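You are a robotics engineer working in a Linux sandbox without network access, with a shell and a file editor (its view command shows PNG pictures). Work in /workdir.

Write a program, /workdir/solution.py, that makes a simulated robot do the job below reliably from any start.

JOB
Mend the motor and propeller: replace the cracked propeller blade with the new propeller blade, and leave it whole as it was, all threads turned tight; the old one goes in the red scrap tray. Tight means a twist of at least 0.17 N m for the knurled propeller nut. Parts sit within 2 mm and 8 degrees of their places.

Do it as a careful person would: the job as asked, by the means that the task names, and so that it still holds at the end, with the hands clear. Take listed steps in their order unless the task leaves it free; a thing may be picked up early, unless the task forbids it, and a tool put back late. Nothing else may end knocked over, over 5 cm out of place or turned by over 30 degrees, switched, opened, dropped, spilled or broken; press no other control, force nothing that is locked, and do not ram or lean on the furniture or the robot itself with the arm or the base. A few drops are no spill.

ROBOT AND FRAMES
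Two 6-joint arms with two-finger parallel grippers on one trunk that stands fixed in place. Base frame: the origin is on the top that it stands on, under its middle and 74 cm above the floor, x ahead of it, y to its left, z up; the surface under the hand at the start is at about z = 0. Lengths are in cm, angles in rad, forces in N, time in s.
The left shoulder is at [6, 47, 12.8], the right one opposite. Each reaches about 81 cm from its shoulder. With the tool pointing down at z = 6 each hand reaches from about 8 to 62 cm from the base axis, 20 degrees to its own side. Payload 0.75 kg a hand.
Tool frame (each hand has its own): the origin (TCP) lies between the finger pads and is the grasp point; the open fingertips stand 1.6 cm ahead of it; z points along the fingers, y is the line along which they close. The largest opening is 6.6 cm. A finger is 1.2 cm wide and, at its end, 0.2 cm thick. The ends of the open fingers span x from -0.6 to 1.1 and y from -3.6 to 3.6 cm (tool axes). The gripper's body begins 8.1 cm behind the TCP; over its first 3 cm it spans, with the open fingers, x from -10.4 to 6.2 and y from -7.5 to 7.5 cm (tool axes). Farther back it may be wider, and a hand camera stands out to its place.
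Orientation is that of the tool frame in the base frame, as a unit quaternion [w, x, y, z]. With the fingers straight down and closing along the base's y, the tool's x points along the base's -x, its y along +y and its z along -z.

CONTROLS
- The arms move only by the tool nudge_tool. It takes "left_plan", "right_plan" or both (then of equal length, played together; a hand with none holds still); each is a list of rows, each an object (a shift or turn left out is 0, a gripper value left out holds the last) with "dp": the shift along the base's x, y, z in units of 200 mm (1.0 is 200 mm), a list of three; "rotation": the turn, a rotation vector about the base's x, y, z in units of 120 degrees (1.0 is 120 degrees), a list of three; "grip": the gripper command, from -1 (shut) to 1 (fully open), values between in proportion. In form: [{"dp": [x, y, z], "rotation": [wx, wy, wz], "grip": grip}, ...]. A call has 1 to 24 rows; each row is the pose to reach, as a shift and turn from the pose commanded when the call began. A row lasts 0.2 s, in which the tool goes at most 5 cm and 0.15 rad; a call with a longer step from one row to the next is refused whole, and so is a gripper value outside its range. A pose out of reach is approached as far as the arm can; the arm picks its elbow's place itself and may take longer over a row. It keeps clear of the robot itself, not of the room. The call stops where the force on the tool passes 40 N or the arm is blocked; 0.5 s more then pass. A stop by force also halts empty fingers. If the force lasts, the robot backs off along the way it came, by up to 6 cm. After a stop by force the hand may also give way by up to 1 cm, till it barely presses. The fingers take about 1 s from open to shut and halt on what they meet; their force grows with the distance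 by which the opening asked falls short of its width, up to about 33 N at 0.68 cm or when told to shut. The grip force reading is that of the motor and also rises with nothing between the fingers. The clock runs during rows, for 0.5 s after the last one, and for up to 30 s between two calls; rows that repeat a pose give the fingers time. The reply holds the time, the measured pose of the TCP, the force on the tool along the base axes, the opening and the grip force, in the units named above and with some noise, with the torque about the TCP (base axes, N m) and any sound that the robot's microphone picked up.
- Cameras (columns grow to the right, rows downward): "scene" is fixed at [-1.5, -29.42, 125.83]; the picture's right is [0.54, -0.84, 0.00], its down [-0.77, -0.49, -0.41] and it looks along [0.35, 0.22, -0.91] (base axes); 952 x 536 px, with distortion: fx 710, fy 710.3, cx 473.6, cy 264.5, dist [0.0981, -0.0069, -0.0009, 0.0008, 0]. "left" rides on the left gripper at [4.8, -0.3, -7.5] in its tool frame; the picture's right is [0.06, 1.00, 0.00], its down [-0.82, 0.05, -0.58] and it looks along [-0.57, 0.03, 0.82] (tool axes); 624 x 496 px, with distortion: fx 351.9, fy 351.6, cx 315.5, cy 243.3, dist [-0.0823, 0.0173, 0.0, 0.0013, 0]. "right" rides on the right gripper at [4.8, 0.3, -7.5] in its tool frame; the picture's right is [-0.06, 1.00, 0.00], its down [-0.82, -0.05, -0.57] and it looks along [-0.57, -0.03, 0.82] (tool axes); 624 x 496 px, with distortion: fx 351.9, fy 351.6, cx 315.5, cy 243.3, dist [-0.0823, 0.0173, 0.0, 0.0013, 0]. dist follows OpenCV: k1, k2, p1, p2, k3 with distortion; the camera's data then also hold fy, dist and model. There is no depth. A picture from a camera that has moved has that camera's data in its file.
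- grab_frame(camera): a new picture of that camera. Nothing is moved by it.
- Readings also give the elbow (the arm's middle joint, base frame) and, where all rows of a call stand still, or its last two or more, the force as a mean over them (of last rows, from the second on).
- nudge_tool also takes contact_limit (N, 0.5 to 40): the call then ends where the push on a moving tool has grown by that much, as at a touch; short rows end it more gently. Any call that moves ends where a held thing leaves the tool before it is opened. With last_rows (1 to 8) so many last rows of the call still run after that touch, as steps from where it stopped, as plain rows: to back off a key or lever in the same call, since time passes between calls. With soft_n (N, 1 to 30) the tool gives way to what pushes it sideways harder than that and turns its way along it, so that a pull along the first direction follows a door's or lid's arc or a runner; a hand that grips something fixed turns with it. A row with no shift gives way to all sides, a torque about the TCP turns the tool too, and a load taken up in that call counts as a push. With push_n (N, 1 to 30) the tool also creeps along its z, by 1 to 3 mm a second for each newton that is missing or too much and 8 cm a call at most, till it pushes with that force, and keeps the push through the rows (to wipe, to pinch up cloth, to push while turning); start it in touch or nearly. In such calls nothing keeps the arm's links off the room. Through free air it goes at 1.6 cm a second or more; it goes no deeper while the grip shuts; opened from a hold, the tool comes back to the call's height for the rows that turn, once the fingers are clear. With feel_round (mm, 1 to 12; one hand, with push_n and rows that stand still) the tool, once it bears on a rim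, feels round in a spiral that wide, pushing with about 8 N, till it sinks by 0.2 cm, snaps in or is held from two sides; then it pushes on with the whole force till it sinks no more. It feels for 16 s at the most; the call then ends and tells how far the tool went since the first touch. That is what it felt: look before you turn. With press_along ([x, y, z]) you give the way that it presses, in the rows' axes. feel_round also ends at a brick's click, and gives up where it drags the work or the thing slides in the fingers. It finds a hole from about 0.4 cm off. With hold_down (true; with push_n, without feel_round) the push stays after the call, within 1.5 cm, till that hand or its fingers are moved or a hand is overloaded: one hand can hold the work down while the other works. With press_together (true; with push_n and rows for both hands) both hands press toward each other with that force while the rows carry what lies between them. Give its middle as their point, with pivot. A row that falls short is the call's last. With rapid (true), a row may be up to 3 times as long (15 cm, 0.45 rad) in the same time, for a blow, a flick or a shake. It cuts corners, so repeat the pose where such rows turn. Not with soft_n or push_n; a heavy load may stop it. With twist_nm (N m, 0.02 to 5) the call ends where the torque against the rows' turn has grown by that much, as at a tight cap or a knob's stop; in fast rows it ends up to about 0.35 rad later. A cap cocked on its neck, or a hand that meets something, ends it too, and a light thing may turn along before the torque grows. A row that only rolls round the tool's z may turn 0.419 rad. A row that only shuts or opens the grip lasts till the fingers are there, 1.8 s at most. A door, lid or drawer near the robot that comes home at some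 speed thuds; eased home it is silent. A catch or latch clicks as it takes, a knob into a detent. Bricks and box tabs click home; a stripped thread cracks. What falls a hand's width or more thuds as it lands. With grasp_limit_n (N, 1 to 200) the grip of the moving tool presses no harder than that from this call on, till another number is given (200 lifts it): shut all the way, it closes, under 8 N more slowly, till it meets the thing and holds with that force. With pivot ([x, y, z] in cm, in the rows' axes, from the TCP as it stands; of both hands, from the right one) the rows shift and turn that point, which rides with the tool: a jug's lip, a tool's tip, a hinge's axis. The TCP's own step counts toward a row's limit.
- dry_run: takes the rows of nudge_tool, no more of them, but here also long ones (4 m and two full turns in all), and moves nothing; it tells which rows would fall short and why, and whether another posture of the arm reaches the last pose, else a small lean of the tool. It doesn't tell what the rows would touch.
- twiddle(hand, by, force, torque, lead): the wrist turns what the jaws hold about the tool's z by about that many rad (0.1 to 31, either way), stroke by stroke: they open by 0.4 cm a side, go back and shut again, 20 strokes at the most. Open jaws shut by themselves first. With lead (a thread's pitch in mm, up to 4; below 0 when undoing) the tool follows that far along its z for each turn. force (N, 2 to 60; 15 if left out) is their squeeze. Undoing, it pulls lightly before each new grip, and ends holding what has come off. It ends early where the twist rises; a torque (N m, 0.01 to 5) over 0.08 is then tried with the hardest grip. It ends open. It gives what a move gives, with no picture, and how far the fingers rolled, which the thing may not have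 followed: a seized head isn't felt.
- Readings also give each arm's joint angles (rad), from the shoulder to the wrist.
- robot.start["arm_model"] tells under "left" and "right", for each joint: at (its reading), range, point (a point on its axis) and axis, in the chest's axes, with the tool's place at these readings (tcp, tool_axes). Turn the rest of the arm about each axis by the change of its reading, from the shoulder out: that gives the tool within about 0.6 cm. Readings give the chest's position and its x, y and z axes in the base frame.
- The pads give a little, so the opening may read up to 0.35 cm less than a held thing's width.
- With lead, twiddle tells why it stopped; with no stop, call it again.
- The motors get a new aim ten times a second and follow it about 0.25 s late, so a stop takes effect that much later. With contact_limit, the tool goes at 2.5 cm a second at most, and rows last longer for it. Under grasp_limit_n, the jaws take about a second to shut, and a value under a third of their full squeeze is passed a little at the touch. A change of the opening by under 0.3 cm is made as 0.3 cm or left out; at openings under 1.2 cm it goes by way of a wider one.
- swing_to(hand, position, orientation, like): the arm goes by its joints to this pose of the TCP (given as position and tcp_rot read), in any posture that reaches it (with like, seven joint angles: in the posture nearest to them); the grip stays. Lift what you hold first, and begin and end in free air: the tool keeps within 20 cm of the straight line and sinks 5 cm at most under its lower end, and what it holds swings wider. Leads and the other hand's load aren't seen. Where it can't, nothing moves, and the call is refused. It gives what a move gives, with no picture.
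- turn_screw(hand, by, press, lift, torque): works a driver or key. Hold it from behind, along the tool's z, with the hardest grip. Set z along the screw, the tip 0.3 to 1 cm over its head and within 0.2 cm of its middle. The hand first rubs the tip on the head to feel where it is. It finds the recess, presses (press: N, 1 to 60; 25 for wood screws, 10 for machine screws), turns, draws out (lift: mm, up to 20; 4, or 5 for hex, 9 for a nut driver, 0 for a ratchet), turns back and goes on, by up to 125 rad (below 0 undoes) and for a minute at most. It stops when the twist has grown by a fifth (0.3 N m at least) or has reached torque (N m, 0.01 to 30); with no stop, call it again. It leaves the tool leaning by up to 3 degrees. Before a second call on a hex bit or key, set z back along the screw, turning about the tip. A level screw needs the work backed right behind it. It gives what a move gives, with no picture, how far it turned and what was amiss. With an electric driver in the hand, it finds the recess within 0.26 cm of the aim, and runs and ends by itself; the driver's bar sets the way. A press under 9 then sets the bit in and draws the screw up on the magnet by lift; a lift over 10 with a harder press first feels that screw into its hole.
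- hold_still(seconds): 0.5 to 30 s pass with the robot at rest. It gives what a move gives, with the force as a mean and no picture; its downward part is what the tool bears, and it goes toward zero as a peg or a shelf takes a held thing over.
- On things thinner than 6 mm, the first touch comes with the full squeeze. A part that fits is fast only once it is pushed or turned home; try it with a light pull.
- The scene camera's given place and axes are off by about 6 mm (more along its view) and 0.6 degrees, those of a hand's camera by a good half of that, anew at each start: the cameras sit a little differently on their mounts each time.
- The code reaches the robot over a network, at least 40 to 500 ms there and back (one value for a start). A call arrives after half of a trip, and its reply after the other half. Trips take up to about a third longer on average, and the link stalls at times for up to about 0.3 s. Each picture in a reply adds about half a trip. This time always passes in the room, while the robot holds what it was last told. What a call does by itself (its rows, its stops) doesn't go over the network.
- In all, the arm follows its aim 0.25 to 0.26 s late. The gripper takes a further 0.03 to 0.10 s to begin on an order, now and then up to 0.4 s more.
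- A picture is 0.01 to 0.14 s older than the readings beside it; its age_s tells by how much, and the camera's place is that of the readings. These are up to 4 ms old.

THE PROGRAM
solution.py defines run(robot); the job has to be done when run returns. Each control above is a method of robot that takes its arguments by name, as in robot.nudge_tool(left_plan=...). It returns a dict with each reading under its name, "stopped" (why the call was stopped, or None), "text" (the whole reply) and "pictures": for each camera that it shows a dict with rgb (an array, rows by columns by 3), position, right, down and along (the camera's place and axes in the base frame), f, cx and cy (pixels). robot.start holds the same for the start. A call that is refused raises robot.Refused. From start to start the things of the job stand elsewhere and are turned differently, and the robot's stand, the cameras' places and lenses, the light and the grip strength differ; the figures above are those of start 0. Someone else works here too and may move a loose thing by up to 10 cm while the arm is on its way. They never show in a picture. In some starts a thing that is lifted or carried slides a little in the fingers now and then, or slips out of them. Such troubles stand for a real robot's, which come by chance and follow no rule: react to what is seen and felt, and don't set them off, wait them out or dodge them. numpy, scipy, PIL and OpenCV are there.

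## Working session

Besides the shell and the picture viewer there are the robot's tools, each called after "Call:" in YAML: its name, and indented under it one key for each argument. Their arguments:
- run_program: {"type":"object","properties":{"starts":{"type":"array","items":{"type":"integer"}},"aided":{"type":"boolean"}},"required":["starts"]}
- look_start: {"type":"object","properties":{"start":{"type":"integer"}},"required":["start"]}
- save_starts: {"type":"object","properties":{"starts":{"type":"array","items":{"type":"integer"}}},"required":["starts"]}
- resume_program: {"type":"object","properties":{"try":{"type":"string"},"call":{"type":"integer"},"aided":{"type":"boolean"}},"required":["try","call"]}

Start 0 reads:
t: 0.0
left_position: [33.55, 11.42, 26.08]
left_tcp_rot: [-0.005, -0.001, 1.0, 0.005]
left_ft_force: [-0.2, -0.4, 1.1]
left_moment: [0.0, 0.02, 0.03]
left_gripper_width: 6.6
left_grasp_force: 0.2
left_joint angles: [0.911, 0.363, 0.0, 0.962, 0.002, 1.833, 0.913]
left_elbow: [15.89, 34.19, 38.69]
right_position: [30.61, -17.76, 26.19]
right_tcp_rot: [-0.004, -0.001, 1.0, -0.004]
right_ft_force: [0.1, 0.4, 0.4]
right_moment: [0.0, -0.02, 0.0]
right_gripper_width: 6.6
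right_grasp_force: 0.2
right_joint angles: [0.871, 0.094, 0.0, 1.34, 0.002, 1.719, 0.867]
right_elbow: [11.7, -40.31, 42.1]
chest position: [0.0, -0.03, 12.81]
chest axes: [[1.0, 0.0, 0.0], [0.0, 1.0, 0.0], [0.0, 0.0, 1.0]]
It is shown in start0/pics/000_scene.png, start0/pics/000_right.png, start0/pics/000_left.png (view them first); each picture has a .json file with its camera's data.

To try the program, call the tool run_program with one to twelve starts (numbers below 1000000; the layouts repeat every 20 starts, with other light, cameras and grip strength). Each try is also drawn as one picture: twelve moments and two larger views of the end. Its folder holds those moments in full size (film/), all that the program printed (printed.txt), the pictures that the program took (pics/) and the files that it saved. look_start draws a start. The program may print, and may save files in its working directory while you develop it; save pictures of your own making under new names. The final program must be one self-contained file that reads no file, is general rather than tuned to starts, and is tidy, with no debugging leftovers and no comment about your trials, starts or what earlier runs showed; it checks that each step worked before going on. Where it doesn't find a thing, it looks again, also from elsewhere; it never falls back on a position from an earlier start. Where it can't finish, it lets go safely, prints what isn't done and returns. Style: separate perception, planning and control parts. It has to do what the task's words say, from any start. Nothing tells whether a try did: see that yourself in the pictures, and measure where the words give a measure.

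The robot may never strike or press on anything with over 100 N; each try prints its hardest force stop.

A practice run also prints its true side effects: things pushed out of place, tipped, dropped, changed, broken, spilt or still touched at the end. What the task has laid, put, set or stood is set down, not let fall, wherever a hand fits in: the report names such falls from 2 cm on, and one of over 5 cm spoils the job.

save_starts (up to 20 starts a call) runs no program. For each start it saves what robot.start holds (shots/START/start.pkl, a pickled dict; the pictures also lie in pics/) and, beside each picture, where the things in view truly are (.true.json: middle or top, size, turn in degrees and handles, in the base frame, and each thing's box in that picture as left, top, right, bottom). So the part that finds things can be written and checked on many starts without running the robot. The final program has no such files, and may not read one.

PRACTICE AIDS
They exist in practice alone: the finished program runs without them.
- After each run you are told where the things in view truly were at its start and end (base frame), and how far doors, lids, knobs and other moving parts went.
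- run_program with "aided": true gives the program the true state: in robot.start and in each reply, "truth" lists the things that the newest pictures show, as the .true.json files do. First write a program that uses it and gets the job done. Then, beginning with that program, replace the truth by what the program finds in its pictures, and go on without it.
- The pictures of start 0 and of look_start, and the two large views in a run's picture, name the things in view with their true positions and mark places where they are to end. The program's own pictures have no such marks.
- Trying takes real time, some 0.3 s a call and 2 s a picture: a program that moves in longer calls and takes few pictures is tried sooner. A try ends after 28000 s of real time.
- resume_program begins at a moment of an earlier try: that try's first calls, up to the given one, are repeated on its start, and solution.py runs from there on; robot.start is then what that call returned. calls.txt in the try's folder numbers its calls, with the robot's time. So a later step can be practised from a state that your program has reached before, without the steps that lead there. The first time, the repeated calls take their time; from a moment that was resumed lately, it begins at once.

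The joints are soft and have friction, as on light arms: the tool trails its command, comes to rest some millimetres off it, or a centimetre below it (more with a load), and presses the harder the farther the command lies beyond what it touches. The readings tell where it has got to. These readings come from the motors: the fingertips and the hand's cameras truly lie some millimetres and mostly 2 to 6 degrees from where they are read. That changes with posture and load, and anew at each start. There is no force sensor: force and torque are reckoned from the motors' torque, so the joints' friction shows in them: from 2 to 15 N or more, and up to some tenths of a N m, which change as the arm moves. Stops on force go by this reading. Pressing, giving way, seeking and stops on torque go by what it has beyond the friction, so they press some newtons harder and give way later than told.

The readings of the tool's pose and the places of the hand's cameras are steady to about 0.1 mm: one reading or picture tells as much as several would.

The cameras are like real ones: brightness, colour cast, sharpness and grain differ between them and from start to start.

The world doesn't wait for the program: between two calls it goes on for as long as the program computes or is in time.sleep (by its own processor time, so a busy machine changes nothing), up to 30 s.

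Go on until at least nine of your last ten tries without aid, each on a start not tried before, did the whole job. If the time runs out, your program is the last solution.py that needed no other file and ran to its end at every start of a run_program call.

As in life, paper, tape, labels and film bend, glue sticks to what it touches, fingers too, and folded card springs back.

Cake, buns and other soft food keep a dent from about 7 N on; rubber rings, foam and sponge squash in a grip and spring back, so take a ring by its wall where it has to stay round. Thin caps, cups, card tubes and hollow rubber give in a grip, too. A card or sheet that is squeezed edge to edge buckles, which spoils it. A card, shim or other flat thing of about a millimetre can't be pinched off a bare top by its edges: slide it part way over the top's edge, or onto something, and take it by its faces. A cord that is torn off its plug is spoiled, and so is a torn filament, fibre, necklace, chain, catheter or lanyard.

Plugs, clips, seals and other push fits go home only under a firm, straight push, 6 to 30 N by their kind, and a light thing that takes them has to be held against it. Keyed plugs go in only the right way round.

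```bash
cd /workdir; ls -laR . | head -50; cat start0/pics/*.json; nproc; free -g; python3 -c "import numpy, scipy, cv2, PIL; print(numpy.__version__, scipy.__version__, cv2.__version__)"; pip list 2>/dev/null
```

```text
.:
total 16
drwxr-xr-x  4 agent agent 4096 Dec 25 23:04 .
drwxr-xr-x 22 root  root  4096 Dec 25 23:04 ..
drwxr-xr-x  2 agent agent 4096 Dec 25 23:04 pics
drwxr-xr-x  3 agent agent 4096 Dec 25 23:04 start0

./pics:
total 8
drwxr-xr-x 2 agent agent 4096 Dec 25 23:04 .
drwxr-xr-x 4 agent agent 4096 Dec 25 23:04 ..

./start0:
total 12
drwxr-xr-x 3 agent agent 4096 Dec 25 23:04 .
drwxr-xr-x 4 agent agent 4096 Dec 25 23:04 ..
drwxr-xr-x 2 agent agent 4096 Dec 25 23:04 pics

./start0/pics:
total 1608
drwxr-xr-x 2 agent agent   4096 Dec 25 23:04 .
drwxr-xr-x 3 agent agent   4096 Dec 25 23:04 ..
-rw-r--r-- 1 agent agent    270 Jan  1  1970 000_left.json
-rw-r--r-- 1 agent agent 423014 Jan  1  1970 000_left.png
-rw-r--r-- 1 agent agent    271 Jan  1  1970 000_right.json
-rw-r--r-- 1 agent agent 481355 Jan  1  1970 000_right.png
-rw-r--r-- 1 agent agent    275 Jan  1  1970 000_scene.json
-rw-r--r-- 1 agent agent 716139 Jan  1  1970 000_scene.png
{"position": [28.83, 11.06, 33.54], "right": [-0.0617, 0.9981, 0.0089], "down": [0.8225, 0.0458, 0.5669], "along": [0.5654, 0.0424, -0.8237], "f": 351.9, "cx": 315.5, "cy": 243.3, "fy": 351.6, "dist": [-0.0823, 0.0173, 0.0, 0.0013, 0], "model": "radial", "age_s": 0.039}{"position": [25.85, -17.49, 33.75], "right": [0.058, 0.9983, -0.0119], "down": [0.8222, -0.041, 0.5677], "along": [0.5662, -0.0427, -0.8232], "f": 351.9, "cx": 315.5, "cy": 243.3, "fy": 351.6, "dist": [-0.0823, 0.0173, 0.0, 0.0013, 0], "model": "radial", "age_s": 0.035}{"position": [-1.5, -29.42, 125.83], "right": [0.5387, -0.8425, 0.0], "down": [-0.7683,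 -0.4913, -0.4103], "along": [0.3457, 0.2211, -0.9119], "f": 710.0, "cx": 473.6, "cy": 264.5, "fy": 710.3, "dist": [0.0981, -0.0069, -0.0009, 0.0008, 0], "model": "radial", "age_s": 0.016}2
               total        used        free      shared  buff/cache   available
Mem:               3           0           3           0           0           3
Swap:              0           0           0
2.3.5 1.16.1 4.12.0
```

View /workdir/start0/pics/000_scene.png

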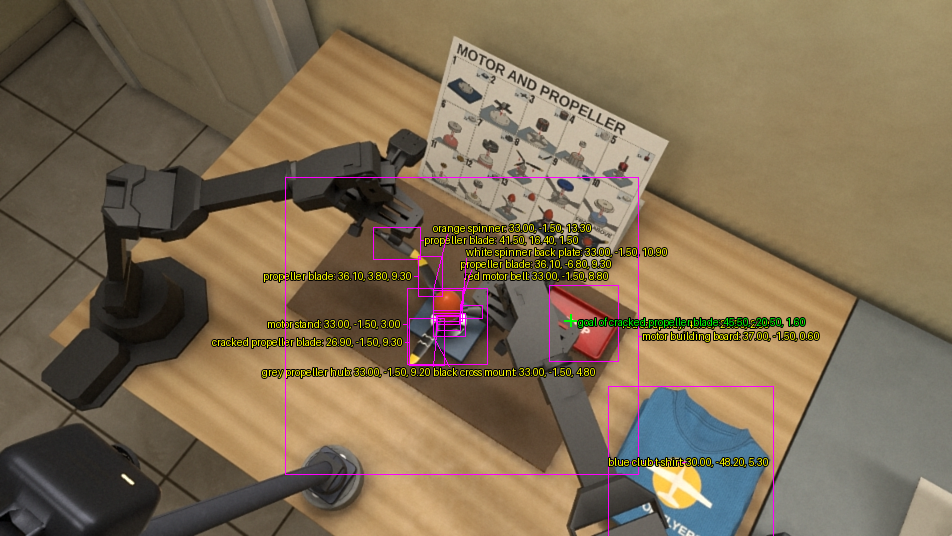

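View /workdir/start0/pics/000_right.png

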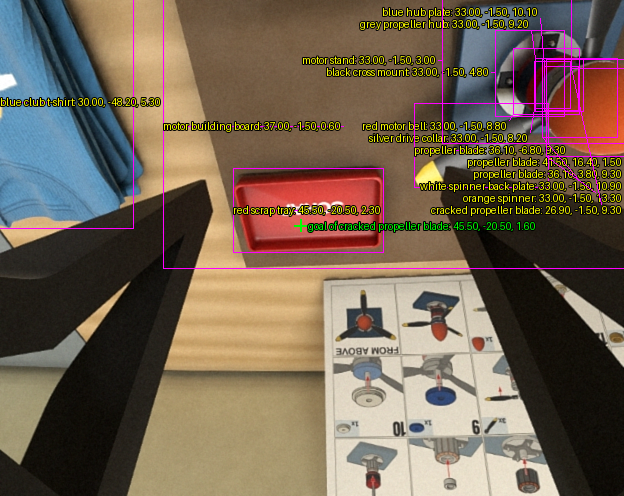

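View /workdir/start0/pics/000_left.png

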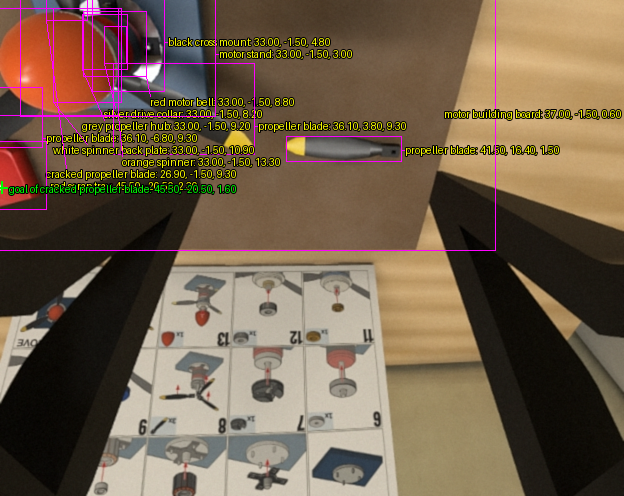

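Call:
save_starts:
  starts: [0,1,2,3,4,5,6,7,8,9,10,11,12,13,14,15,16,17,18,19]

```text
shots/0: start.pkl, pics/000_scene.true.json, pics/000_right.true.json, pics/000_left.true.json
shots/1: start.pkl, pics/000_scene.true.json, pics/000_right.true.json, pics/000_left.true.json
shots/2: start.pkl, pics/000_scene.true.json, pics/000_right.true.json, pics/000_left.true.json
shots/3: start.pkl, pics/000_scene.true.json, pics/000_right.true.json, pics/000_left.true.json
shots/4: start.pkl, pics/000_scene.true.json, pics/000_right.true.json, pics/000_left.true.json
shots/5: start.pkl, pics/000_scene.true.json, pics/000_right.true.json, pics/000_left.true.json
shots/6: start.pkl, pics/000_scene.true.json, pics/000_right.true.json, pics/000_left.true.json
shots/7: start.pkl, pics/000_scene.true.json, pics/000_right.true.json, pics/000_left.true.json
shots/8: start.pkl, pics/000_scene.true.json, pics/000_right.true.json, pics/000_left.true.json
shots/9: start.pkl, pics/000_scene.true.json, pics/000_right.true.json, pics/000_left.true.json
shots/10: start.pkl, pics/000_scene.true.json, pics/000_right.true.json, pics/000_left.true.json
shots/11: start.pkl, pics/000_scene.true.json, pics/000_right.true.json, pics/000_left.true.json
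shots/12: start.pkl, pics/000_scene.true.json, pics/000_right.true.json, pics/000_left.true.json
shots/13: start.pkl, pics/000_scene.true.json, pics/000_right.true.json, pics/000_left.true.json
shots/14: start.pkl, pics/000_scene.true.json, pics/000_right.true.json, pics/000_left.true.json
shots/15: start.pkl, pics/000_scene.true.json, pics/000_right.true.json, pics/000_left.true.json
shots/16: start.pkl, pics/000_scene.true.json, pics/000_right.true.json, pics/000_left.true.json
shots/17: start.pkl, pics/000_scene.true.json, pics/000_right.true.json, pics/000_left.true.json
shots/18: start.pkl, pics/000_scene.true.json, pics/000_right.true.json, pics/000_left.true.json
shots/19: start.pkl, pics/000_scene.true.json, pics/000_right.true.json, pics/000_left.true.json
```

```bash
cd /workdir; ls -R shots/0; cat shots/0/pics/000_scene.true.json; echo; cat shots/0/pics/000_left.true.json; echo; python3 -c "
import pickle
d=pickle.load(open('shots/0/start.pkl','rb'))
for k,v in d.items():
    if k=='pictures':
        for c,p in v.items(): print(c,{a:(b if a!='rgb' else b.shape) for a,b in p.items()})
    else: print(k,':',v)
"
```

```text
shots/0:
pics
start.pkl

shots/0/pics:
000_left.json
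000_left.png
000_left.true.json
000_right.json
000_right.png
000_right.true.json
000_scene.json
000_scene.png
000_scene.true.json
{"time_s": 0.0, "things": [{"name": "black cross mount", "centre": [33.0, -1.5, 4.8], "size": [6.2, 6.2, 1.5], "yaw": -90.0, "tilt": 0, "foot_top_z": [4.0, 5.5], "box": [433, 313, 465, 336]}, {"name": "red motor bell", "centre": [33.0, -1.5, 8.8], "size": [4.2, 4.2, 8.3], "yaw": -90.0, "tilt": 0, "foot_top_z": [4.6, 13.0], "box": [436, 315, 460, 330]}, {"name": "silver drive collar", "centre": [33.0, -1.5, 8.2], "size": [3.8, 3.8, 0.9], "yaw": -90.0, "tilt": 0, "foot_top_z": [7.7, 8.6]}, {"name": "grey propeller hub", "centre": [33.0, -1.5, 9.2], "size": [4.4, 4.4, 1.2], "yaw": 180.0, "tilt": 0, "foot_top_z": [8.6, 9.8], "box": [437, 316, 459, 324]}, {"name": "propeller blade", "centre": [41.5, 16.4, 1.5], "size": [10.8, 2.2, 0.8], "yaw": -90.0, "tilt": 5, "foot_top_z": [0.8, 2.2], "box": [373, 227, 420, 259]}, {"name": "propeller blade", "centre": [36.1, -6.8, 9.3], "size": [10.8, 2.2, 0.8], "yaw": -60.0, "tilt": 1, "foot_top_z": [8.9, 9.8], "box": [460, 305, 482, 318]}, {"name": "propeller blade", "centre": [36.1, 3.8, 9.3], "size": [10.8, 2.2, 0.8], "yaw": 60.0, "tilt": 1, "foot_top_z": [8.9, 9.8], "box": [418, 256, 442, 296]}, {"name": "blue hub plate", "centre": [33.0, -1.5, 10.1], "size": [4.4, 4.4, 0.7], "yaw": -90.0, "tilt": 0, "foot_top_z": [9.8, 10.5]}, {"name": "white spinner back plate", "centre": [33.0, -1.5, 10.9], "size": [5.0, 5.0, 0.9], "yaw": -90.0, "tilt": 0, "foot_top_z": [10.5, 11.4], "box": [433, 310, 462, 321]}, {"name": "orange spinner", "centre": [33.0, -1.5, 13.3], "size": [5.0, 5.0, 5.0], "yaw": -90.0, "tilt": 0, "foot_top_z": [10.9, 15.8], "box": [433, 290, 462, 321]}, {"name": "cracked propeller blade", "centre": [26.9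, -1.5, 9.3], "size": [10.8, 2.2, 0.8], "yaw": -180.0, "tilt": 1, "foot_top_z": [8.9, 9.8], "box": [409, 318, 444, 365]}, {"name": "red scrap tray", "top": [45.5, -20.5, 1.6], "size": [13.6, 7.6], "yaw": 90.0}, {"name": "motor stand", "centre": [33.0, -1.5, 3.0], "size": [12.0, 10.0, 3.6], "yaw": -90.0, "tilt": 0, "foot_top_z": [1.2, 4.8], "box": [407, 288, 487, 364]}, {"name": "red scrap tray", "centre": [45.5, -20.5, 2.3], "size": [14.5, 8.5, 2.2], "yaw": -90.0, "tilt": 0, "foot_top_z": [1.2, 3.4], "box": [549, 285, 618, 361]}, {"name": "motor building board", "centre": [37.0, -1.5, 0.6], "size": [56.0, 34.0, 1.2], "yaw": -90.0, "tilt": 0, "foot_top_z": [0.0, 1.2], "box": [285, 177, 638, 474]}, {"name": "blue club t-shirt", "centre": [30.0, -48.2, 5.3], "corners": [[18.7, -57.8, 5.1], [41.0, -59.0, 5.0], [41.5, -38.4, 4.8], [19.3, -38.5, 5.4]], "top_z": 7.3, "own_corners": [[42.1, -46.1, 5.5], [41.7, -52.6, 5.0], [33.0, -55.3, 5.1], [33.5, -41.0, 5.3]], "lies_open": 0.27, "neck": [42.6, -48.2, 4.9], "box": [608, 386, 773, 541]}]}
{"time_s": 0.0, "things": [{"name": "black cross mount", "centre": [33.0, -1.5, 4.8], "size": [6.2, 6.2, 1.5], "yaw": -90.0, "tilt": 0, "foot_top_z": [4.0, 5.5], "box": [92, -7, 164, 91]}, {"name": "red motor bell", "centre": [33.0, -1.5, 8.8], "size": [4.2, 4.2, 8.3], "yaw": -90.0, "tilt": 0, "foot_top_z": [4.6, 13.0], "box": [83, 11, 146, 76]}, {"name": "silver drive collar", "centre": [33.0, -1.5, 8.2], "size": [3.8, 3.8, 0.9], "yaw": -90.0, "tilt": 0, "foot_top_z": [7.7, 8.6], "box": [104, 26, 126, 63]}, {"name": "grey propeller hub", "centre": [33.0, -1.5, 9.2], "size": [4.4, 4.4, 1.2], "yaw": 180.0, "tilt": 0, "foot_top_z": [8.6, 9.8], "box": [82, 14, 127, 69]}, {"name": "propeller blade", "centre": [41.5, 16.4, 1.5], "size": [10.8, 2.2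, 0.8], "yaw": -90.0, "tilt": 5, "foot_top_z": [0.8, 2.2], "box": [286, 136, 401, 161]}, {"name": "propeller blade", "centre": [36.1, -6.8, 9.3], "size": [10.8, 2.2, 0.8], "yaw": -60.0, "tilt": 1, "foot_top_z": [8.9, 9.8], "box": [-11, 87, 42, 147]}, {"name": "propeller blade", "centre": [36.1, 3.8, 9.3], "size": [10.8, 2.2, 0.8], "yaw": 60.0, "tilt": 1, "foot_top_z": [8.9, 9.8], "box": [113, 63, 254, 154]}, {"name": "blue hub plate", "centre": [33.0, -1.5, 10.1], "size": [4.4, 4.4, 0.7], "yaw": -90.0, "tilt": 0, "foot_top_z": [9.8, 10.5]}, {"name": "white spinner back plate", "centre": [33.0, -1.5, 10.9], "size": [5.0, 5.0, 0.9], "yaw": -90.0, "tilt": 0, "foot_top_z": [10.5, 11.4], "box": [53, 8, 121, 102]}, {"name": "orange spinner", "centre": [33.0, -1.5, 13.3], "size": [5.0, 5.0, 5.0], "yaw": -90.0, "tilt": 0, "foot_top_z": [10.9, 15.8], "box": [-5, 8, 118, 115]}, {"name": "cracked propeller blade", "centre": [26.9, -1.5, 9.3], "size": [10.8, 2.2, 0.8], "yaw": -180.0, "tilt": 1, "foot_top_z": [8.9, 9.8], "box": [46, -16, 87, 20]}, {"name": "red scrap tray", "top": [45.5, -20.5, 1.6], "size": [13.6, 7.6], "yaw": 90.0}, {"name": "motor stand", "centre": [33.0, -1.5, 3.0], "size": [12.0, 10.0, 3.6], "yaw": -90.0, "tilt": 0, "foot_top_z": [1.2, 4.8], "box": [20, -22, 215, 116]}, {"name": "red scrap tray", "centre": [45.5, -20.5, 2.3], "size": [14.5, 8.5, 2.2], "yaw": -90.0, "tilt": 0, "foot_top_z": [1.2, 3.4], "box": [-12, 141, 46, 209]}, {"name": "motor building board", "centre": [37.0, -1.5, 0.6], "size": [56.0, 34.0, 1.2], "yaw": -90.0, "tilt": 0, "foot_top_z": [0.0, 1.2], "box": [-12, -20, 495, 250]}, {"name": "blue club t-shirt", "centre": [30.0, -48.2, 5.3], "corners": [[18.7, -57.8, 5.1], [41.0, -59.0, 5.0], [41.5, -38.4, 4.8], [19.3, -38.5, 5.4]], "top_z": 7.3, "own_corners":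 [[42.1, -46.1, 5.5], [41.7, -52.6, 5.0], [33.0, -55.3, 5.1], [33.5, -41.0, 5.3]], "lies_open": 0.27, "neck": [42.6, -48.2, 4.9]}]}
stopped : None
text : t: 0.0
left_position: [33.55, 11.42, 26.08]
left_tcp_rot: [-0.005, -0.001, 1.0, 0.005]
left_ft_force: [-0.2, -0.4, 1.1]
left_moment: [0.0, 0.02, 0.03]
left_gripper_width: 6.6
left_grasp_force: 0.2
left_joint angles: [0.911, 0.363, 0.0, 0.962, 0.002, 1.833, 0.913]
left_elbow: [15.89, 34.19, 38.69]
right_position: [30.61, -17.76, 26.19]
right_tcp_rot: [-0.004, -0.001, 1.0, -0.004]
right_ft_force: [0.1, 0.4, 0.4]
right_moment: [0.0, -0.02, 0.0]
right_gripper_width: 6.6
right_grasp_force: 0.2
right_joint angles: [0.871, 0.094, 0.0, 1.34, 0.002, 1.719, 0.867]
right_elbow: [11.7, -40.31, 42.1]
chest position: [0.0, -0.03, 12.81]
chest axes: [[1.0, 0.0, 0.0], [0.0, 1.0, 0.0], [0.0, 0.0, 1.0]]
t : 0.0
left_position : [33.55, 11.42, 26.08]
left_tcp_rot : [-0.005, -0.001, 1.0, 0.005]
left_ft_force : [-0.2, -0.4, 1.1]
left_moment : [0.0, 0.02, 0.03]
left_gripper_width : 6.6
left_grasp_force : 0.2
left_joint angles : [0.911, 0.363, 0.0, 0.962, 0.002, 1.833, 0.913]
left_elbow : [15.89, 34.19, 38.69]
right_position : [30.61, -17.76, 26.19]
right_tcp_rot : [-0.004, -0.001, 1.0, -0.004]
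right_ft_force : [0.1, 0.4, 0.4]
right_moment : [0.0, -0.02, 0.0]
right_gripper_width : 6.6
right_grasp_force : 0.2
right_joint angles : [0.871, 0.094, 0.0, 1.34, 0.002, 1.719, 0.867]
right_elbow : [11.7, -40.31, 42.1]
chest position : [0.0, -0.03, 12.81]
chest axes : [[1.0, 0.0, 0.0], [0.0, 1.0, 0.0], [0.0, 0.0, 1.0]]
scene {'position': array([ -1.5 , -29.42, 125.83]), 'right': array([ 0.5387, -0.8425,  0.    ]), 'down': array([-0.7683, -0.4913, -0.4103]), 'along': array([ 0.3457,  0.2211, -0.9119]), 'f': 710.0, 'cx': 473.6, 'cy': 264.5, 'fy': 710.3, 'dist': array([ 0.0981, -0.0069, -0.0009,  0.0008,  0.    ]), 'model': 'radial', 'age_s': 0.016, 'rgb': (536, 952, 3)}
right {'position': array([ 25.85, -17.49,  33.75]), 'right': array([ 0.058 ,  0.9983, -0.0119]), 'down': array([ 0.8222, -0.041 ,  0.5677]), 'along': array([ 0.5662, -0.0427, -0.8232]), 'f': 351.9, 'cx': 315.5, 'cy': 243.3, 'fy': 351.6, 'dist': array([-0.0823,  0.0173,  0.    ,  0.0013,  0.    ]), 'model': 'radial', 'age_s': 0.035, 'rgb': (496, 624, 3)}
left {'position': array([28.83, 11.06, 33.54]), 'right': array([-0.0617,  0.9981,  0.0089]), 'down': array([0.8225, 0.0458, 0.5669]), 'along': array([ 0.5654,  0.0424, -0.8237]), 'f': 351.9, 'cx': 315.5, 'cy': 243.3, 'fy': 351.6, 'dist': array([-0.0823,  0.0173,  0.    ,  0.0013,  0.    ]), 'model': 'radial', 'age_s': 0.039, 'rgb': (496, 624, 3)}
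arm_model : {'left': {'at': [0.91124, 0.3625, 0.0, 0.96203, 0.00209, 1.83207, 0.91246], 'range': [[-3.05433, 3.05433], [-1.81514, 1.22173], [0.0, 0.0], [0.03491, 3.10669], [-3.05433, 3.05433], [-1.8326, 2.19911], [-3.05433, 3.05433]], 'point': [[6.0, 47.0, -4.8], [6.0, 47.0, 0.0], [6.0, 47.0, 0.0], [15.93, 34.19, 25.94], [27.82, 18.87, 30.82], [33.76, 11.2, 33.26], [33.65, 11.31, 22.79]], 'axis': [[0.0, 0.0, -1.0], [0.7902, 0.6128, 0.0], [0.0, 0.0, 0.0], [0.7902, 0.6128, 0.0], [-0.5943, 0.7664, -0.2439], [0.7905, 0.6124, -0.0021], [0.0108, -0.0105, 0.9999]], 'slides': [False, False, False, False, False, False, False], 'tcp': [33.55, 11.41, 13.29], 'tool_axes': [[-1.0, -0.0015, 0.0099], [-0.0014, 0.9999, 0.0105], [-0.01, 0.0105, -0.9999]]}, 'right': {'at': [0.87022, 0.09477, 0.0, 1.34076, 0.00192, 1.7195, 0.86813], 'range': [[-3.05433, 3.05433], [-1.81514, 1.22173], [0.0, 0.0], [0.03491, 3.10669], [-3.05433, 3.05433], [-1.8326, 2.19911], [-3.05433, 3.05433]], 'point': [[6.0, -47.0, -4.8], [6.0, -47.0, 0.0], [6.0, -47.0, 0.0], [11.65, -40.3, 29.31], [24.43, -25.15, 32.0], [30.81, -17.57, 33.35], [30.71, -17.67, 22.87]], 'axis': [[0.0, 0.0, 1.0], [-0.7645, 0.6446, 0.0], [0.0, 0.0, 0.0], [-0.7645, 0.6446, 0.0], [0.6387, 0.7575, 0.1347], [-0.7647, 0.6444, 0.0019], [-0.0102, -0.0091, -0.9999]], 'slides': [False, False, False, False, False, False, False], 'tcp': [30.62, -17.75, 13.37], 'tool_axes': [[-1.0, -0.0015, 0.0094], [-0.0016, 1.0, -0.0091], [-0.0094, -0.0091, -0.9999]]}}
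```

```bash
cd /workdir; mkdir -p tmp; python3 -c "
import json
for s in range(20):
    seen={}
    for c in ['scene','left','right']:
        d=json.load(open(f'shots/{s}/pics/000_{c}.true.json'))
        for t in d['things']:
            if 'centre' in t: seen[(t['name'],tuple(t['centre']))]=t
    print('--',s)
    for (n,c),t in seen.items():
        print('   ',n,c,t.get('size'),t.get('yaw'),t.get('tilt'),t.get('foot_top_z'))
" > tmp/all.txt; grep -v -E 'cross mount|collar|plate|bell' tmp/all.txt
python3 -c "
from PIL import Image
for k in range(0,20,4):
    W=Image.new('RGB',(952*2,536*2))
    for i in range(4):
        W.paste(Image.open(f'shots/{k+i}/pics/000_scene.png'),((i%2)*952,(i//2)*536))
    W.save(f'tmp/scene{k}.png')
"
```

```text
-- 0
    grey propeller hub (33.0, -1.5, 9.2) [4.4, 4.4, 1.2] 180.0 0 [8.6, 9.8]
    propeller blade (41.5, 16.4, 1.5) [10.8, 2.2, 0.8] -90.0 5 [0.8, 2.2]
    propeller blade (36.1, -6.8, 9.3) [10.8, 2.2, 0.8] -60.0 1 [8.9, 9.8]
    propeller blade (36.1, 3.8, 9.3) [10.8, 2.2, 0.8] 60.0 1 [8.9, 9.8]
    orange spinner (33.0, -1.5, 13.3) [5.0, 5.0, 5.0] -90.0 0 [10.9, 15.8]
    cracked propeller blade (26.9, -1.5, 9.3) [10.8, 2.2, 0.8] -180.0 1 [8.9, 9.8]
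    motor stand (33.0, -1.5, 3.0) [12.0, 10.0, 3.6] -90.0 0 [1.2, 4.8]
    red scrap tray (45.5, -20.5, 2.3) [14.5, 8.5, 2.2] -90.0 0 [1.2, 3.4]
    motor building board (37.0, -1.5, 0.6) [56.0, 34.0, 1.2] -90.0 0 [0.0, 1.2]
    blue club t-shirt (30.0, -48.2, 5.3) None None None None
-- 1
    grey propeller hub (33.0, -6.5, 9.2) [4.4, 4.4, 1.2] -180.0 0 [8.6, 9.8]
    propeller blade (41.5, 11.4, 1.5) [10.8, 2.2, 0.8] -90.0 5 [0.8, 2.2]
    propeller blade (36.1, -11.8, 9.3) [10.8, 2.2, 0.8] -60.0 1 [8.9, 9.8]
    propeller blade (36.1, -1.2, 9.3) [10.8, 2.2, 0.8] 60.0 1 [8.9, 9.8]
    orange spinner (33.0, -6.5, 13.3) [5.0, 5.0, 5.0] -90.0 0 [10.9, 15.8]
    cracked propeller blade (26.9, -6.5, 9.3) [10.8, 2.2, 0.8] 180.0 1 [8.9, 9.8]
    red scrap tray (35.6, -18.9, 2.3) [14.5, 8.5, 2.2] 7.0 0 [1.2, 3.4]
    motor stand (33.0, -6.5, 3.0) [12.0, 10.0, 3.6] -90.0 0 [1.2, 4.8]
    motor building board (37.0, -6.5, 0.6) [56.0, 34.0, 1.2] -90.0 0 [0.0, 1.2]
    blue club t-shirt (30.1, -53.2, 5.3) None None None None
    motor leaflet (67.8, -8.3, 13.3) [42.0, 19.3, 26.5] -90.0 0 [0.0, 26.5]
-- 2
    grey propeller hub (33.0, -1.5, 9.2) [4.4, 4.4, 1.2] 180.0 0 [8.6, 9.8]
    propeller blade (41.5, 16.4, 1.5) [10.8, 2.2, 0.8] -90.0 5 [0.8, 2.2]
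    propeller blade (36.1, -6.8, 9.3) [10.8, 2.2, 0.8] -60.0 1 [8.9, 9.8]
    propeller blade (36.1, 3.8, 9.3) [10.8, 2.2, 0.8] 60.0 1 [8.9, 9.8]
    orange spinner (33.0, -1.5, 13.3) [5.0, 5.0, 5.0] -90.0 0 [10.9, 15.8]
    cracked propeller blade (26.9, -1.5, 9.3) [10.8, 2.2, 0.8] -180.0 1 [8.9, 9.8]
    motor stand (33.0, -1.5, 3.0) [12.0, 10.0, 3.6] -90.0 0 [1.2, 4.8]
    red scrap tray (45.5, -20.5, 2.3) [14.5, 8.5, 2.2] -90.0 0 [1.2, 3.4]
    motor building board (37.0, -1.5, 0.6) [56.0, 34.0, 1.2] -90.0 0 [0.0, 1.2]
    blue club t-shirt (30.0, -48.2, 5.3) None None None None
-- 3
    grey propeller hub (33.0, -6.5, 9.2) [4.4, 4.4, 1.2] -180.0 0 [8.6, 9.8]
    propeller blade (41.5, 11.4, 1.5) [10.8, 2.2, 0.8] -90.0 5 [0.8, 2.2]
    propeller blade (36.1, -11.8, 9.3) [10.8, 2.2, 0.8] -60.0 1 [8.9, 9.8]
    propeller blade (36.1, -1.2, 9.3) [10.8, 2.2, 0.8] 60.0 1 [8.9, 9.8]
    orange spinner (33.0, -6.5, 13.3) [5.0, 5.0, 5.0] -90.0 0 [10.9, 15.8]
    cracked propeller blade (26.9, -6.5, 9.3) [10.8, 2.2, 0.8] -180.0 1 [8.9, 9.8]
    motor stand (33.0, -6.5, 3.0) [12.0, 10.0, 3.6] -90.0 0 [1.2, 4.8]
    motor building board (37.0, -6.5, 0.6) [56.0, 34.0, 1.2] -90.0 0 [0.0, 1.2]
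    red scrap tray (45.5, -25.5, 2.3) [14.5, 8.5, 2.2] -90.0 0 [1.2, 3.4]
    motor leaflet (67.0, -8.1, 13.3) [42.0, 19.3, 26.5] -90.0 0 [0.0, 26.5]
-- 4
    grey propeller hub (33.0, -1.5, 9.2) [4.4, 4.4, 1.2] 180.0 0 [8.6, 9.8]
    propeller blade (41.5, 16.4, 1.5) [10.8, 2.2, 0.8] -90.0 5 [0.8, 2.2]
    propeller blade (36.1, -6.8, 9.3) [10.8, 2.2, 0.8] -60.0 1 [8.9, 9.8]
    propeller blade (36.1, 3.8, 9.3) [10.8, 2.2, 0.8] 60.0 1 [8.9, 9.8]
    orange spinner (33.0, -1.5, 13.3) [5.0, 5.0, 5.0] -90.0 0 [10.9, 15.8]
    cracked propeller blade (26.9, -1.5, 9.3) [10.8, 2.2, 0.8] 180.0 1 [8.9, 9.8]
    motor stand (33.0, -1.5, 3.0) [12.0, 10.0, 3.6] -90.0 0 [1.2, 4.8]
    red scrap tray (35.5, -15.7, 2.3) [14.5, 8.5, 2.2] -162.0 0 [1.2, 3.4]
    motor building board (37.0, -1.5, 0.6) [56.0, 34.0, 1.2] -90.0 0 [0.0, 1.2]
    motor leaflet (66.0, -5.2, 13.3) [42.0, 19.3, 26.5] -90.0 0 [0.0, 26.5]
-- 5
    grey propeller hub (33.0, -1.5, 9.2) [4.4, 4.4, 1.2] -180.0 0 [8.6, 9.8]
    propeller blade (41.5, 16.4, 1.5) [10.8, 2.2, 0.8] -90.0 5 [0.8, 2.2]
    propeller blade (36.1, -6.8, 9.3) [10.8, 2.2, 0.8] -60.0 1 [8.9, 9.8]
    propeller blade (36.1, 3.8, 9.3) [10.8, 2.2, 0.8] 60.0 1 [8.9, 9.8]
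    orange spinner (33.0, -1.5, 13.3) [5.0, 5.0, 5.0] -90.0 0 [10.9, 15.8]
    cracked propeller blade (26.9, -1.5, 9.3) [10.8, 2.2, 0.8] 180.0 1 [8.9, 9.8]
    motor stand (33.0, -1.5, 3.0) [12.0, 10.0, 3.6] -90.0 0 [1.2, 4.8]
    motor building board (37.0, -1.5, 0.6) [56.0, 34.0, 1.2] -90.0 0 [0.0, 1.2]
    red scrap tray (45.8, -6.3, 2.3) [14.5, 8.5, 2.2] 89.0 0 [1.2, 3.4]
    motor leaflet (66.2, -0.1, 13.3) [42.0, 19.3, 26.5] -90.0 0 [0.0, 26.5]
-- 6
    grey propeller hub (33.0, -1.5, 9.2) [4.4, 4.4, 1.2] 180.0 0 [8.6, 9.8]
    propeller blade (41.5, 16.4, 1.5) [10.8, 2.2, 0.8] -90.0 5 [0.8, 2.2]
    propeller blade (36.1, -6.8, 9.3) [10.8, 2.2, 0.8] -60.0 1 [8.9, 9.8]
    propeller blade (36.1, 3.8, 9.3) [10.8, 2.2, 0.8] 60.0 1 [8.9, 9.8]
    orange spinner (33.0, -1.5, 13.3) [5.0, 5.0, 5.0] -90.0 0 [10.9, 15.8]
    cracked propeller blade (26.9, -1.5, 9.3) [10.8, 2.2, 0.8] -180.0 1 [8.9, 9.8]
    motor stand (33.0, -1.5, 3.0) [12.0, 10.0, 3.6] -90.0 0 [1.2, 4.8]
    red scrap tray (45.5, -20.5, 2.3) [14.5, 8.5, 2.2] -90.0 0 [1.2, 3.4]
    motor building board (37.0, -1.5, 0.6) [56.0, 34.0, 1.2] -90.0 0 [0.0, 1.2]
    blue club t-shirt (30.0, -48.2, 5.3) None None None None
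-- 7
    grey propeller hub (33.0, -1.5, 9.2) [4.4, 4.4, 1.2] -180.0 0 [8.6, 9.8]
    propeller blade (41.5, 16.4, 1.5) [10.8, 2.2, 0.8] -90.0 5 [0.8, 2.2]
    propeller blade (36.1, -6.8, 9.3) [10.8, 2.2, 0.8] -60.0 1 [8.9, 9.8]
    propeller blade (36.1, 3.8, 9.3) [10.8, 2.2, 0.8] 60.0 1 [8.9, 9.8]
    orange spinner (33.0, -1.5, 13.3) [5.0, 5.0, 5.0] -90.0 0 [10.9, 15.8]
    cracked propeller blade (26.9, -1.5, 9.3) [10.8, 2.2, 0.8] 180.0 1 [8.9, 9.8]
    motor stand (33.0, -1.5, 3.0) [12.0, 10.0, 3.6] -90.0 0 [1.2, 4.8]
    motor building board (37.0, -1.5, 0.6) [56.0, 34.0, 1.2] -90.0 0 [0.0, 1.2]
    red scrap tray (36.8, -14.8, 2.3) [14.5, 8.5, 2.2] 4.0 0 [1.2, 3.4]
    motor leaflet (66.2, -1.7, 13.3) [42.0, 19.3, 26.5] -90.0 0 [0.0, 26.5]
-- 8
    grey propeller hub (33.0, -1.5, 9.2) [4.4, 4.4, 1.2] -180.0 0 [8.6, 9.8]
    propeller blade (41.5, 16.4, 1.5) [10.8, 2.2, 0.8] -90.0 5 [0.8, 2.2]
    propeller blade (36.1, -6.8, 9.3) [10.8, 2.2, 0.8] -60.0 1 [8.9, 9.8]
    propeller blade (36.1, 3.8, 9.3) [10.8, 2.2, 0.8] 60.0 1 [8.9, 9.8]
    orange spinner (33.0, -1.5, 13.3) [5.0, 5.0, 5.0] -90.0 0 [10.9, 15.8]
    cracked propeller blade (26.9, -1.5, 9.3) [10.8, 2.2, 0.8] -180.0 1 [8.9, 9.8]
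    motor stand (33.0, -1.5, 3.0) [12.0, 10.0, 3.6] -90.0 0 [1.2, 4.8]
    red scrap tray (45.5, -20.5, 2.3) [14.5, 8.5, 2.2] -90.0 0 [1.2, 3.4]
    motor building board (37.0, -1.5, 0.6) [56.0, 34.0, 1.2] -90.0 0 [0.0, 1.2]
    motor leaflet (66.4, 0.0, 13.3) [42.0, 19.3, 26.5] -88.0 0 [0.0, 26.5]
-- 9
    grey propeller hub (33.0, -1.5, 9.2) [4.4, 4.4, 1.2] 180.0 0 [8.6, 9.8]
    propeller blade (41.5, 16.4, 1.5) [10.8, 2.2, 0.8] -90.0 5 [0.8, 2.2]
    propeller blade (36.1, -6.8, 9.3) [10.8, 2.2, 0.8] -60.0 1 [8.9, 9.8]
    propeller blade (36.1, 3.8, 9.3) [10.8, 2.2, 0.8] 60.0 1 [8.9, 9.8]
    orange spinner (33.0, -1.5, 13.3) [5.0, 5.0, 5.0] -90.0 0 [10.9, 15.8]
    cracked propeller blade (26.9, -1.5, 9.3) [10.8, 2.2, 0.8] -180.0 1 [8.9, 9.8]
    red scrap tray (45.5, -20.5, 2.3) [14.5, 8.5, 2.2] -90.0 0 [1.2, 3.4]
    motor stand (33.0, -1.5, 3.0) [12.0, 10.0, 3.6] -90.0 0 [1.2, 4.8]
    motor building board (37.0, -1.5, 0.6) [56.0, 34.0, 1.2] -90.0 0 [0.0, 1.2]
    blue club t-shirt (30.0, -48.2, 5.3) None None None None
-- 10
    grey propeller hub (33.0, -1.5, 9.2) [4.4, 4.4, 1.2] -180.0 0 [8.6, 9.8]
    propeller blade (41.5, 16.4, 1.5) [10.8, 2.2, 0.8] -90.0 5 [0.8, 2.2]
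    propeller blade (36.1, -6.8, 9.3) [10.8, 2.2, 0.8] -60.0 1 [8.9, 9.8]
    propeller blade (36.1, 3.8, 9.3) [10.8, 2.2, 0.8] 60.0 1 [8.9, 9.8]
    orange spinner (33.0, -1.5, 13.3) [5.0, 5.0, 5.0] -90.0 0 [10.9, 15.8]
    cracked propeller blade (26.9, -1.5, 9.3) [10.8, 2.2, 0.8] -180.0 1 [8.9, 9.8]
    red scrap tray (45.5, -20.5, 2.3) [14.5, 8.5, 2.2] -90.0 0 [1.2, 3.4]
    motor stand (33.0, -1.5, 3.0) [12.0, 10.0, 3.6] -90.0 0 [1.2, 4.8]
    motor building board (37.0, -1.5, 0.6) [56.0, 34.0, 1.2] -90.0 0 [0.0, 1.2]
    blue club t-shirt (30.1, -48.2, 5.3) None None None None
-- 11
    grey propeller hub (33.0, -6.5, 9.2) [4.4, 4.4, 1.2] 180.0 0 [8.6, 9.8]
    propeller blade (41.5, 11.4, 1.5) [10.8, 2.2, 0.8] -90.0 5 [0.8, 2.2]
    propeller blade (36.1, -11.8, 9.3) [10.8, 2.2, 0.8] -60.0 1 [8.9, 9.8]
    propeller blade (36.1, -1.2, 9.3) [10.8, 2.2, 0.8] 60.0 1 [8.9, 9.8]
    orange spinner (33.0, -6.5, 13.3) [5.0, 5.0, 5.0] -90.0 0 [10.9, 15.8]
    cracked propeller blade (26.9, -6.5, 9.3) [10.8, 2.2, 0.8] -180.0 1 [8.9, 9.8]
    motor stand (33.0, -6.5, 3.0) [12.0, 10.0, 3.6] -90.0 0 [1.2, 4.8]
    motor building board (37.0, -6.5, 0.6) [56.0, 34.0, 1.2] -90.0 0 [0.0, 1.2]
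    red scrap tray (45.5, -25.5, 2.3) [14.5, 8.5, 2.2] -90.0 0 [1.2, 3.4]
    motor leaflet (66.6, -6.7, 13.3) [42.0, 19.3, 26.5] -91.0 0 [0.0, 26.5]
    blue club t-shirt (30.0, -53.2, 5.3) None None None None
-- 12
    grey propeller hub (33.0, -1.5, 9.2) [4.4, 4.4, 1.2] 180.0 0 [8.6, 9.8]
    propeller blade (41.5, 16.4, 1.5) [10.8, 2.2, 0.8] -90.0 5 [0.8, 2.2]
    propeller blade (36.1, -6.8, 9.3) [10.8, 2.2, 0.8] -60.0 1 [8.9, 9.8]
    propeller blade (36.1, 3.8, 9.3) [10.8, 2.2, 0.8] 60.0 1 [8.9, 9.8]
    orange spinner (33.0, -1.5, 13.3) [5.0, 5.0, 5.0] -90.0 0 [10.9, 15.8]
    cracked propeller blade (26.9, -1.5, 9.3) [10.8, 2.2, 0.8] 180.0 1 [8.9, 9.8]
    motor stand (33.0, -1.5, 3.0) [12.0, 10.0, 3.6] -90.0 0 [1.2, 4.8]
    motor building board (37.0, -1.5, 0.6) [56.0, 34.0, 1.2] -90.0 0 [0.0, 1.2]
    red scrap tray (47.0, -2.2, 2.3) [14.5, 8.5, 2.2] 105.0 0 [1.2, 3.4]
    motor leaflet (66.8, 6.4, 13.3) [42.0, 19.3, 26.5] -90.0 0 [0.0, 26.5]
-- 13
    grey propeller hub (33.0, -1.5, 9.2) [4.4, 4.4, 1.2] 180.0 0 [8.6, 9.8]
    propeller blade (41.5, 16.4, 1.5) [10.8, 2.2, 0.8] -90.0 5 [0.8, 2.2]
    propeller blade (36.1, -6.8, 9.3) [10.8, 2.2, 0.8] -60.0 1 [8.9, 9.8]
    propeller blade (36.1, 3.8, 9.3) [10.8, 2.2, 0.8] 60.0 1 [8.9, 9.8]
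    orange spinner (33.0, -1.5, 13.3) [5.0, 5.0, 5.0] -90.0 0 [10.9, 15.8]
    cracked propeller blade (26.9, -1.5, 9.3) [10.8, 2.2, 0.8] 180.0 1 [8.9, 9.8]
    motor stand (33.0, -1.5, 3.0) [12.0, 10.0, 3.6] -90.0 0 [1.2, 4.8]
    motor building board (37.0, -1.5, 0.6) [56.0, 34.0, 1.2] -90.0 0 [0.0, 1.2]
    red scrap tray (46.4, -1.6, 2.3) [14.5, 8.5, 2.2] 61.0 0 [1.2, 3.4]
    motor leaflet (66.9, -3.2, 13.3) [42.0, 19.3, 26.5] -91.0 0 [0.0, 26.5]
-- 14
    grey propeller hub (33.0, -1.5, 9.2) [4.4, 4.4, 1.2] 180.0 0 [8.6, 9.8]
    propeller blade (41.5, 16.4, 1.5) [10.8, 2.2, 0.8] -90.0 5 [0.8, 2.2]
    propeller blade (36.1, -6.8, 9.3) [10.8, 2.2, 0.8] -60.0 1 [8.9, 9.8]
    propeller blade (36.1, 3.8, 9.3) [10.8, 2.2, 0.8] 60.0 1 [8.9, 9.8]
    orange spinner (33.0, -1.5, 13.3) [5.0, 5.0, 5.0] -90.0 0 [10.9, 15.8]
    cracked propeller blade (26.9, -1.5, 9.3) [10.8, 2.2, 0.8] -180.0 1 [8.9, 9.8]
    motor stand (33.0, -1.5, 3.0) [12.0, 10.0, 3.6] -90.0 0 [1.2, 4.8]
    red scrap tray (45.5, -20.5, 2.3) [14.5, 8.5, 2.2] -90.0 0 [1.2, 3.4]
    motor building board (37.0, -1.5, 0.6) [56.0, 34.0, 1.2] -90.0 0 [0.0, 1.2]
    blue club t-shirt (30.0, -48.2, 5.3) None None None None
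-- 15
    grey propeller hub (33.0, -1.5, 9.2) [4.4, 4.4, 1.2] -180.0 0 [8.6, 9.8]
    propeller blade (41.5, 16.4, 1.5) [10.8, 2.2, 0.8] -90.0 5 [0.8, 2.2]
    propeller blade (36.1, -6.8, 9.3) [10.8, 2.2, 0.8] -60.0 1 [8.9, 9.8]
    propeller blade (36.1, 3.8, 9.3) [10.8, 2.2, 0.8] 60.0 1 [8.9, 9.8]
    orange spinner (33.0, -1.5, 13.3) [5.0, 5.0, 5.0] -90.0 0 [10.9, 15.8]
    cracked propeller blade (26.9, -1.5, 9.3) [10.8, 2.2, 0.8] 180.0 1 [8.9, 9.8]
    red scrap tray (38.0, -14.9, 2.3) [14.5, 8.5, 2.2] 177.0 0 [1.2, 3.4]
    motor stand (33.0, -1.5, 3.0) [12.0, 10.0, 3.6] -90.0 0 [1.2, 4.8]
    motor building board (37.0, -1.5, 0.6) [56.0, 34.0, 1.2] -90.0 0 [0.0, 1.2]
    motor leaflet (67.1, -3.1, 13.3) [42.0, 19.3, 26.5] -88.0 0 [0.0, 26.5]
-- 16
    grey propeller hub (33.0, -1.5, 9.2) [4.4, 4.4, 1.2] -180.0 0 [8.6, 9.8]
    propeller blade (41.5, 16.4, 1.5) [10.8, 2.2, 0.8] -90.0 5 [0.8, 2.2]
    propeller blade (36.1, -6.8, 9.3) [10.8, 2.2, 0.8] -60.0 1 [8.9, 9.8]
    propeller blade (36.1, 3.8, 9.3) [10.8, 2.2, 0.8] 60.0 1 [8.9, 9.8]
    orange spinner (33.0, -1.5, 13.3) [5.0, 5.0, 5.0] -90.0 0 [10.9, 15.8]
    cracked propeller blade (26.9, -1.5, 9.3) [10.8, 2.2, 0.8] -180.0 1 [8.9, 9.8]
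    motor stand (33.0, -1.5, 3.0) [12.0, 10.0, 3.6] -90.0 0 [1.2, 4.8]
    motor building board (37.0, -1.5, 0.6) [56.0, 34.0, 1.2] -90.0 0 [0.0, 1.2]
    red scrap tray (45.5, -20.5, 2.3) [14.5, 8.5, 2.2] -90.0 0 [1.2, 3.4]
    motor leaflet (65.8, 3.9, 13.3) [42.0, 19.3, 26.5] -91.0 0 [0.0, 26.5]
    blue club t-shirt (30.1, -48.2, 5.3) None None None None
-- 17
    grey propeller hub (33.0, -1.5, 9.2) [4.4, 4.4, 1.2] 180.0 0 [8.6, 9.8]
    propeller blade (41.5, 16.4, 1.5) [10.8, 2.2, 0.8] -90.0 5 [0.8, 2.2]
    propeller blade (36.1, -6.8, 9.3) [10.8, 2.2, 0.8] -60.0 1 [8.9, 9.8]
    propeller blade (36.1, 3.8, 9.3) [10.8, 2.2, 0.8] 60.0 1 [8.9, 9.8]
    orange spinner (33.0, -1.5, 13.3) [5.0, 5.0, 5.0] -90.0 0 [10.9, 15.8]
    cracked propeller blade (26.9, -1.5, 9.3) [10.8, 2.2, 0.8] -180.0 1 [8.9, 9.8]
    motor stand (33.0, -1.5, 3.0) [12.0, 10.0, 3.6] -90.0 0 [1.2, 4.8]
    red scrap tray (45.5, -20.5, 2.3) [14.5, 8.5, 2.2] -90.0 0 [1.2, 3.4]
    motor building board (37.0, -1.5, 0.6) [56.0, 34.0, 1.2] -90.0 0 [0.0, 1.2]
    motor leaflet (66.1, -4.4, 13.3) [42.0, 19.3, 26.5] -88.0 0 [0.0, 26.5]
-- 18
    grey propeller hub (33.0, -6.5, 9.2) [4.4, 4.4, 1.2] 180.0 0 [8.6, 9.8]
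    propeller blade (41.5, 11.4, 1.5) [10.8, 2.2, 0.8] -90.0 5 [0.8, 2.2]
    propeller blade (36.1, -11.8, 9.3) [10.8, 2.2, 0.8] -60.0 1 [8.9, 9.8]
    propeller blade (36.1, -1.2, 9.3) [10.8, 2.2, 0.8] 60.0 1 [8.9, 9.8]
    orange spinner (33.0, -6.5, 13.3) [5.0, 5.0, 5.0] -90.0 0 [10.9, 15.8]
    cracked propeller blade (26.9, -6.5, 9.3) [10.8, 2.2, 0.8] -180.0 1 [8.9, 9.8]
    red scrap tray (45.5, -25.5, 2.3) [14.5, 8.5, 2.2] -90.0 0 [1.2, 3.4]
    motor stand (33.0, -6.5, 3.0) [12.0, 10.0, 3.6] -90.0 0 [1.2, 4.8]
    motor building board (37.0, -6.5, 0.6) [56.0, 34.0, 1.2] -90.0 0 [0.0, 1.2]
    blue club t-shirt (30.0, -53.2, 5.3) None None None None
-- 19
    grey propeller hub (33.0, -1.5, 9.2) [4.4, 4.4, 1.2] -180.0 0 [8.6, 9.8]
    propeller blade (41.5, 16.4, 1.5) [10.8, 2.2, 0.8] -90.0 5 [0.8, 2.2]
    propeller blade (36.1, -6.8, 9.3) [10.8, 2.2, 0.8] -60.0 1 [8.9, 9.8]
    propeller blade (36.1, 3.8, 9.3) [10.8, 2.2, 0.8] 60.0 1 [8.9, 9.8]
    orange spinner (33.0, -1.5, 13.3) [5.0, 5.0, 5.0] -90.0 0 [10.9, 15.8]
    cracked propeller blade (26.9, -1.5, 9.3) [10.8, 2.2, 0.8] -180.0 1 [8.9, 9.8]
    motor stand (33.0, -1.5, 3.0) [12.0, 10.0, 3.6] -90.0 0 [1.2, 4.8]
    red scrap tray (45.5, -20.5, 2.3) [14.5, 8.5, 2.2] -90.0 0 [1.2, 3.4]
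    motor building board (37.0, -1.5, 0.6) [56.0, 34.0, 1.2] -90.0 0 [0.0, 1.2]
    motor leaflet (66.0, -7.0, 13.3) [42.0, 19.3, 26.5] -92.0 0 [0.0, 26.5]
```

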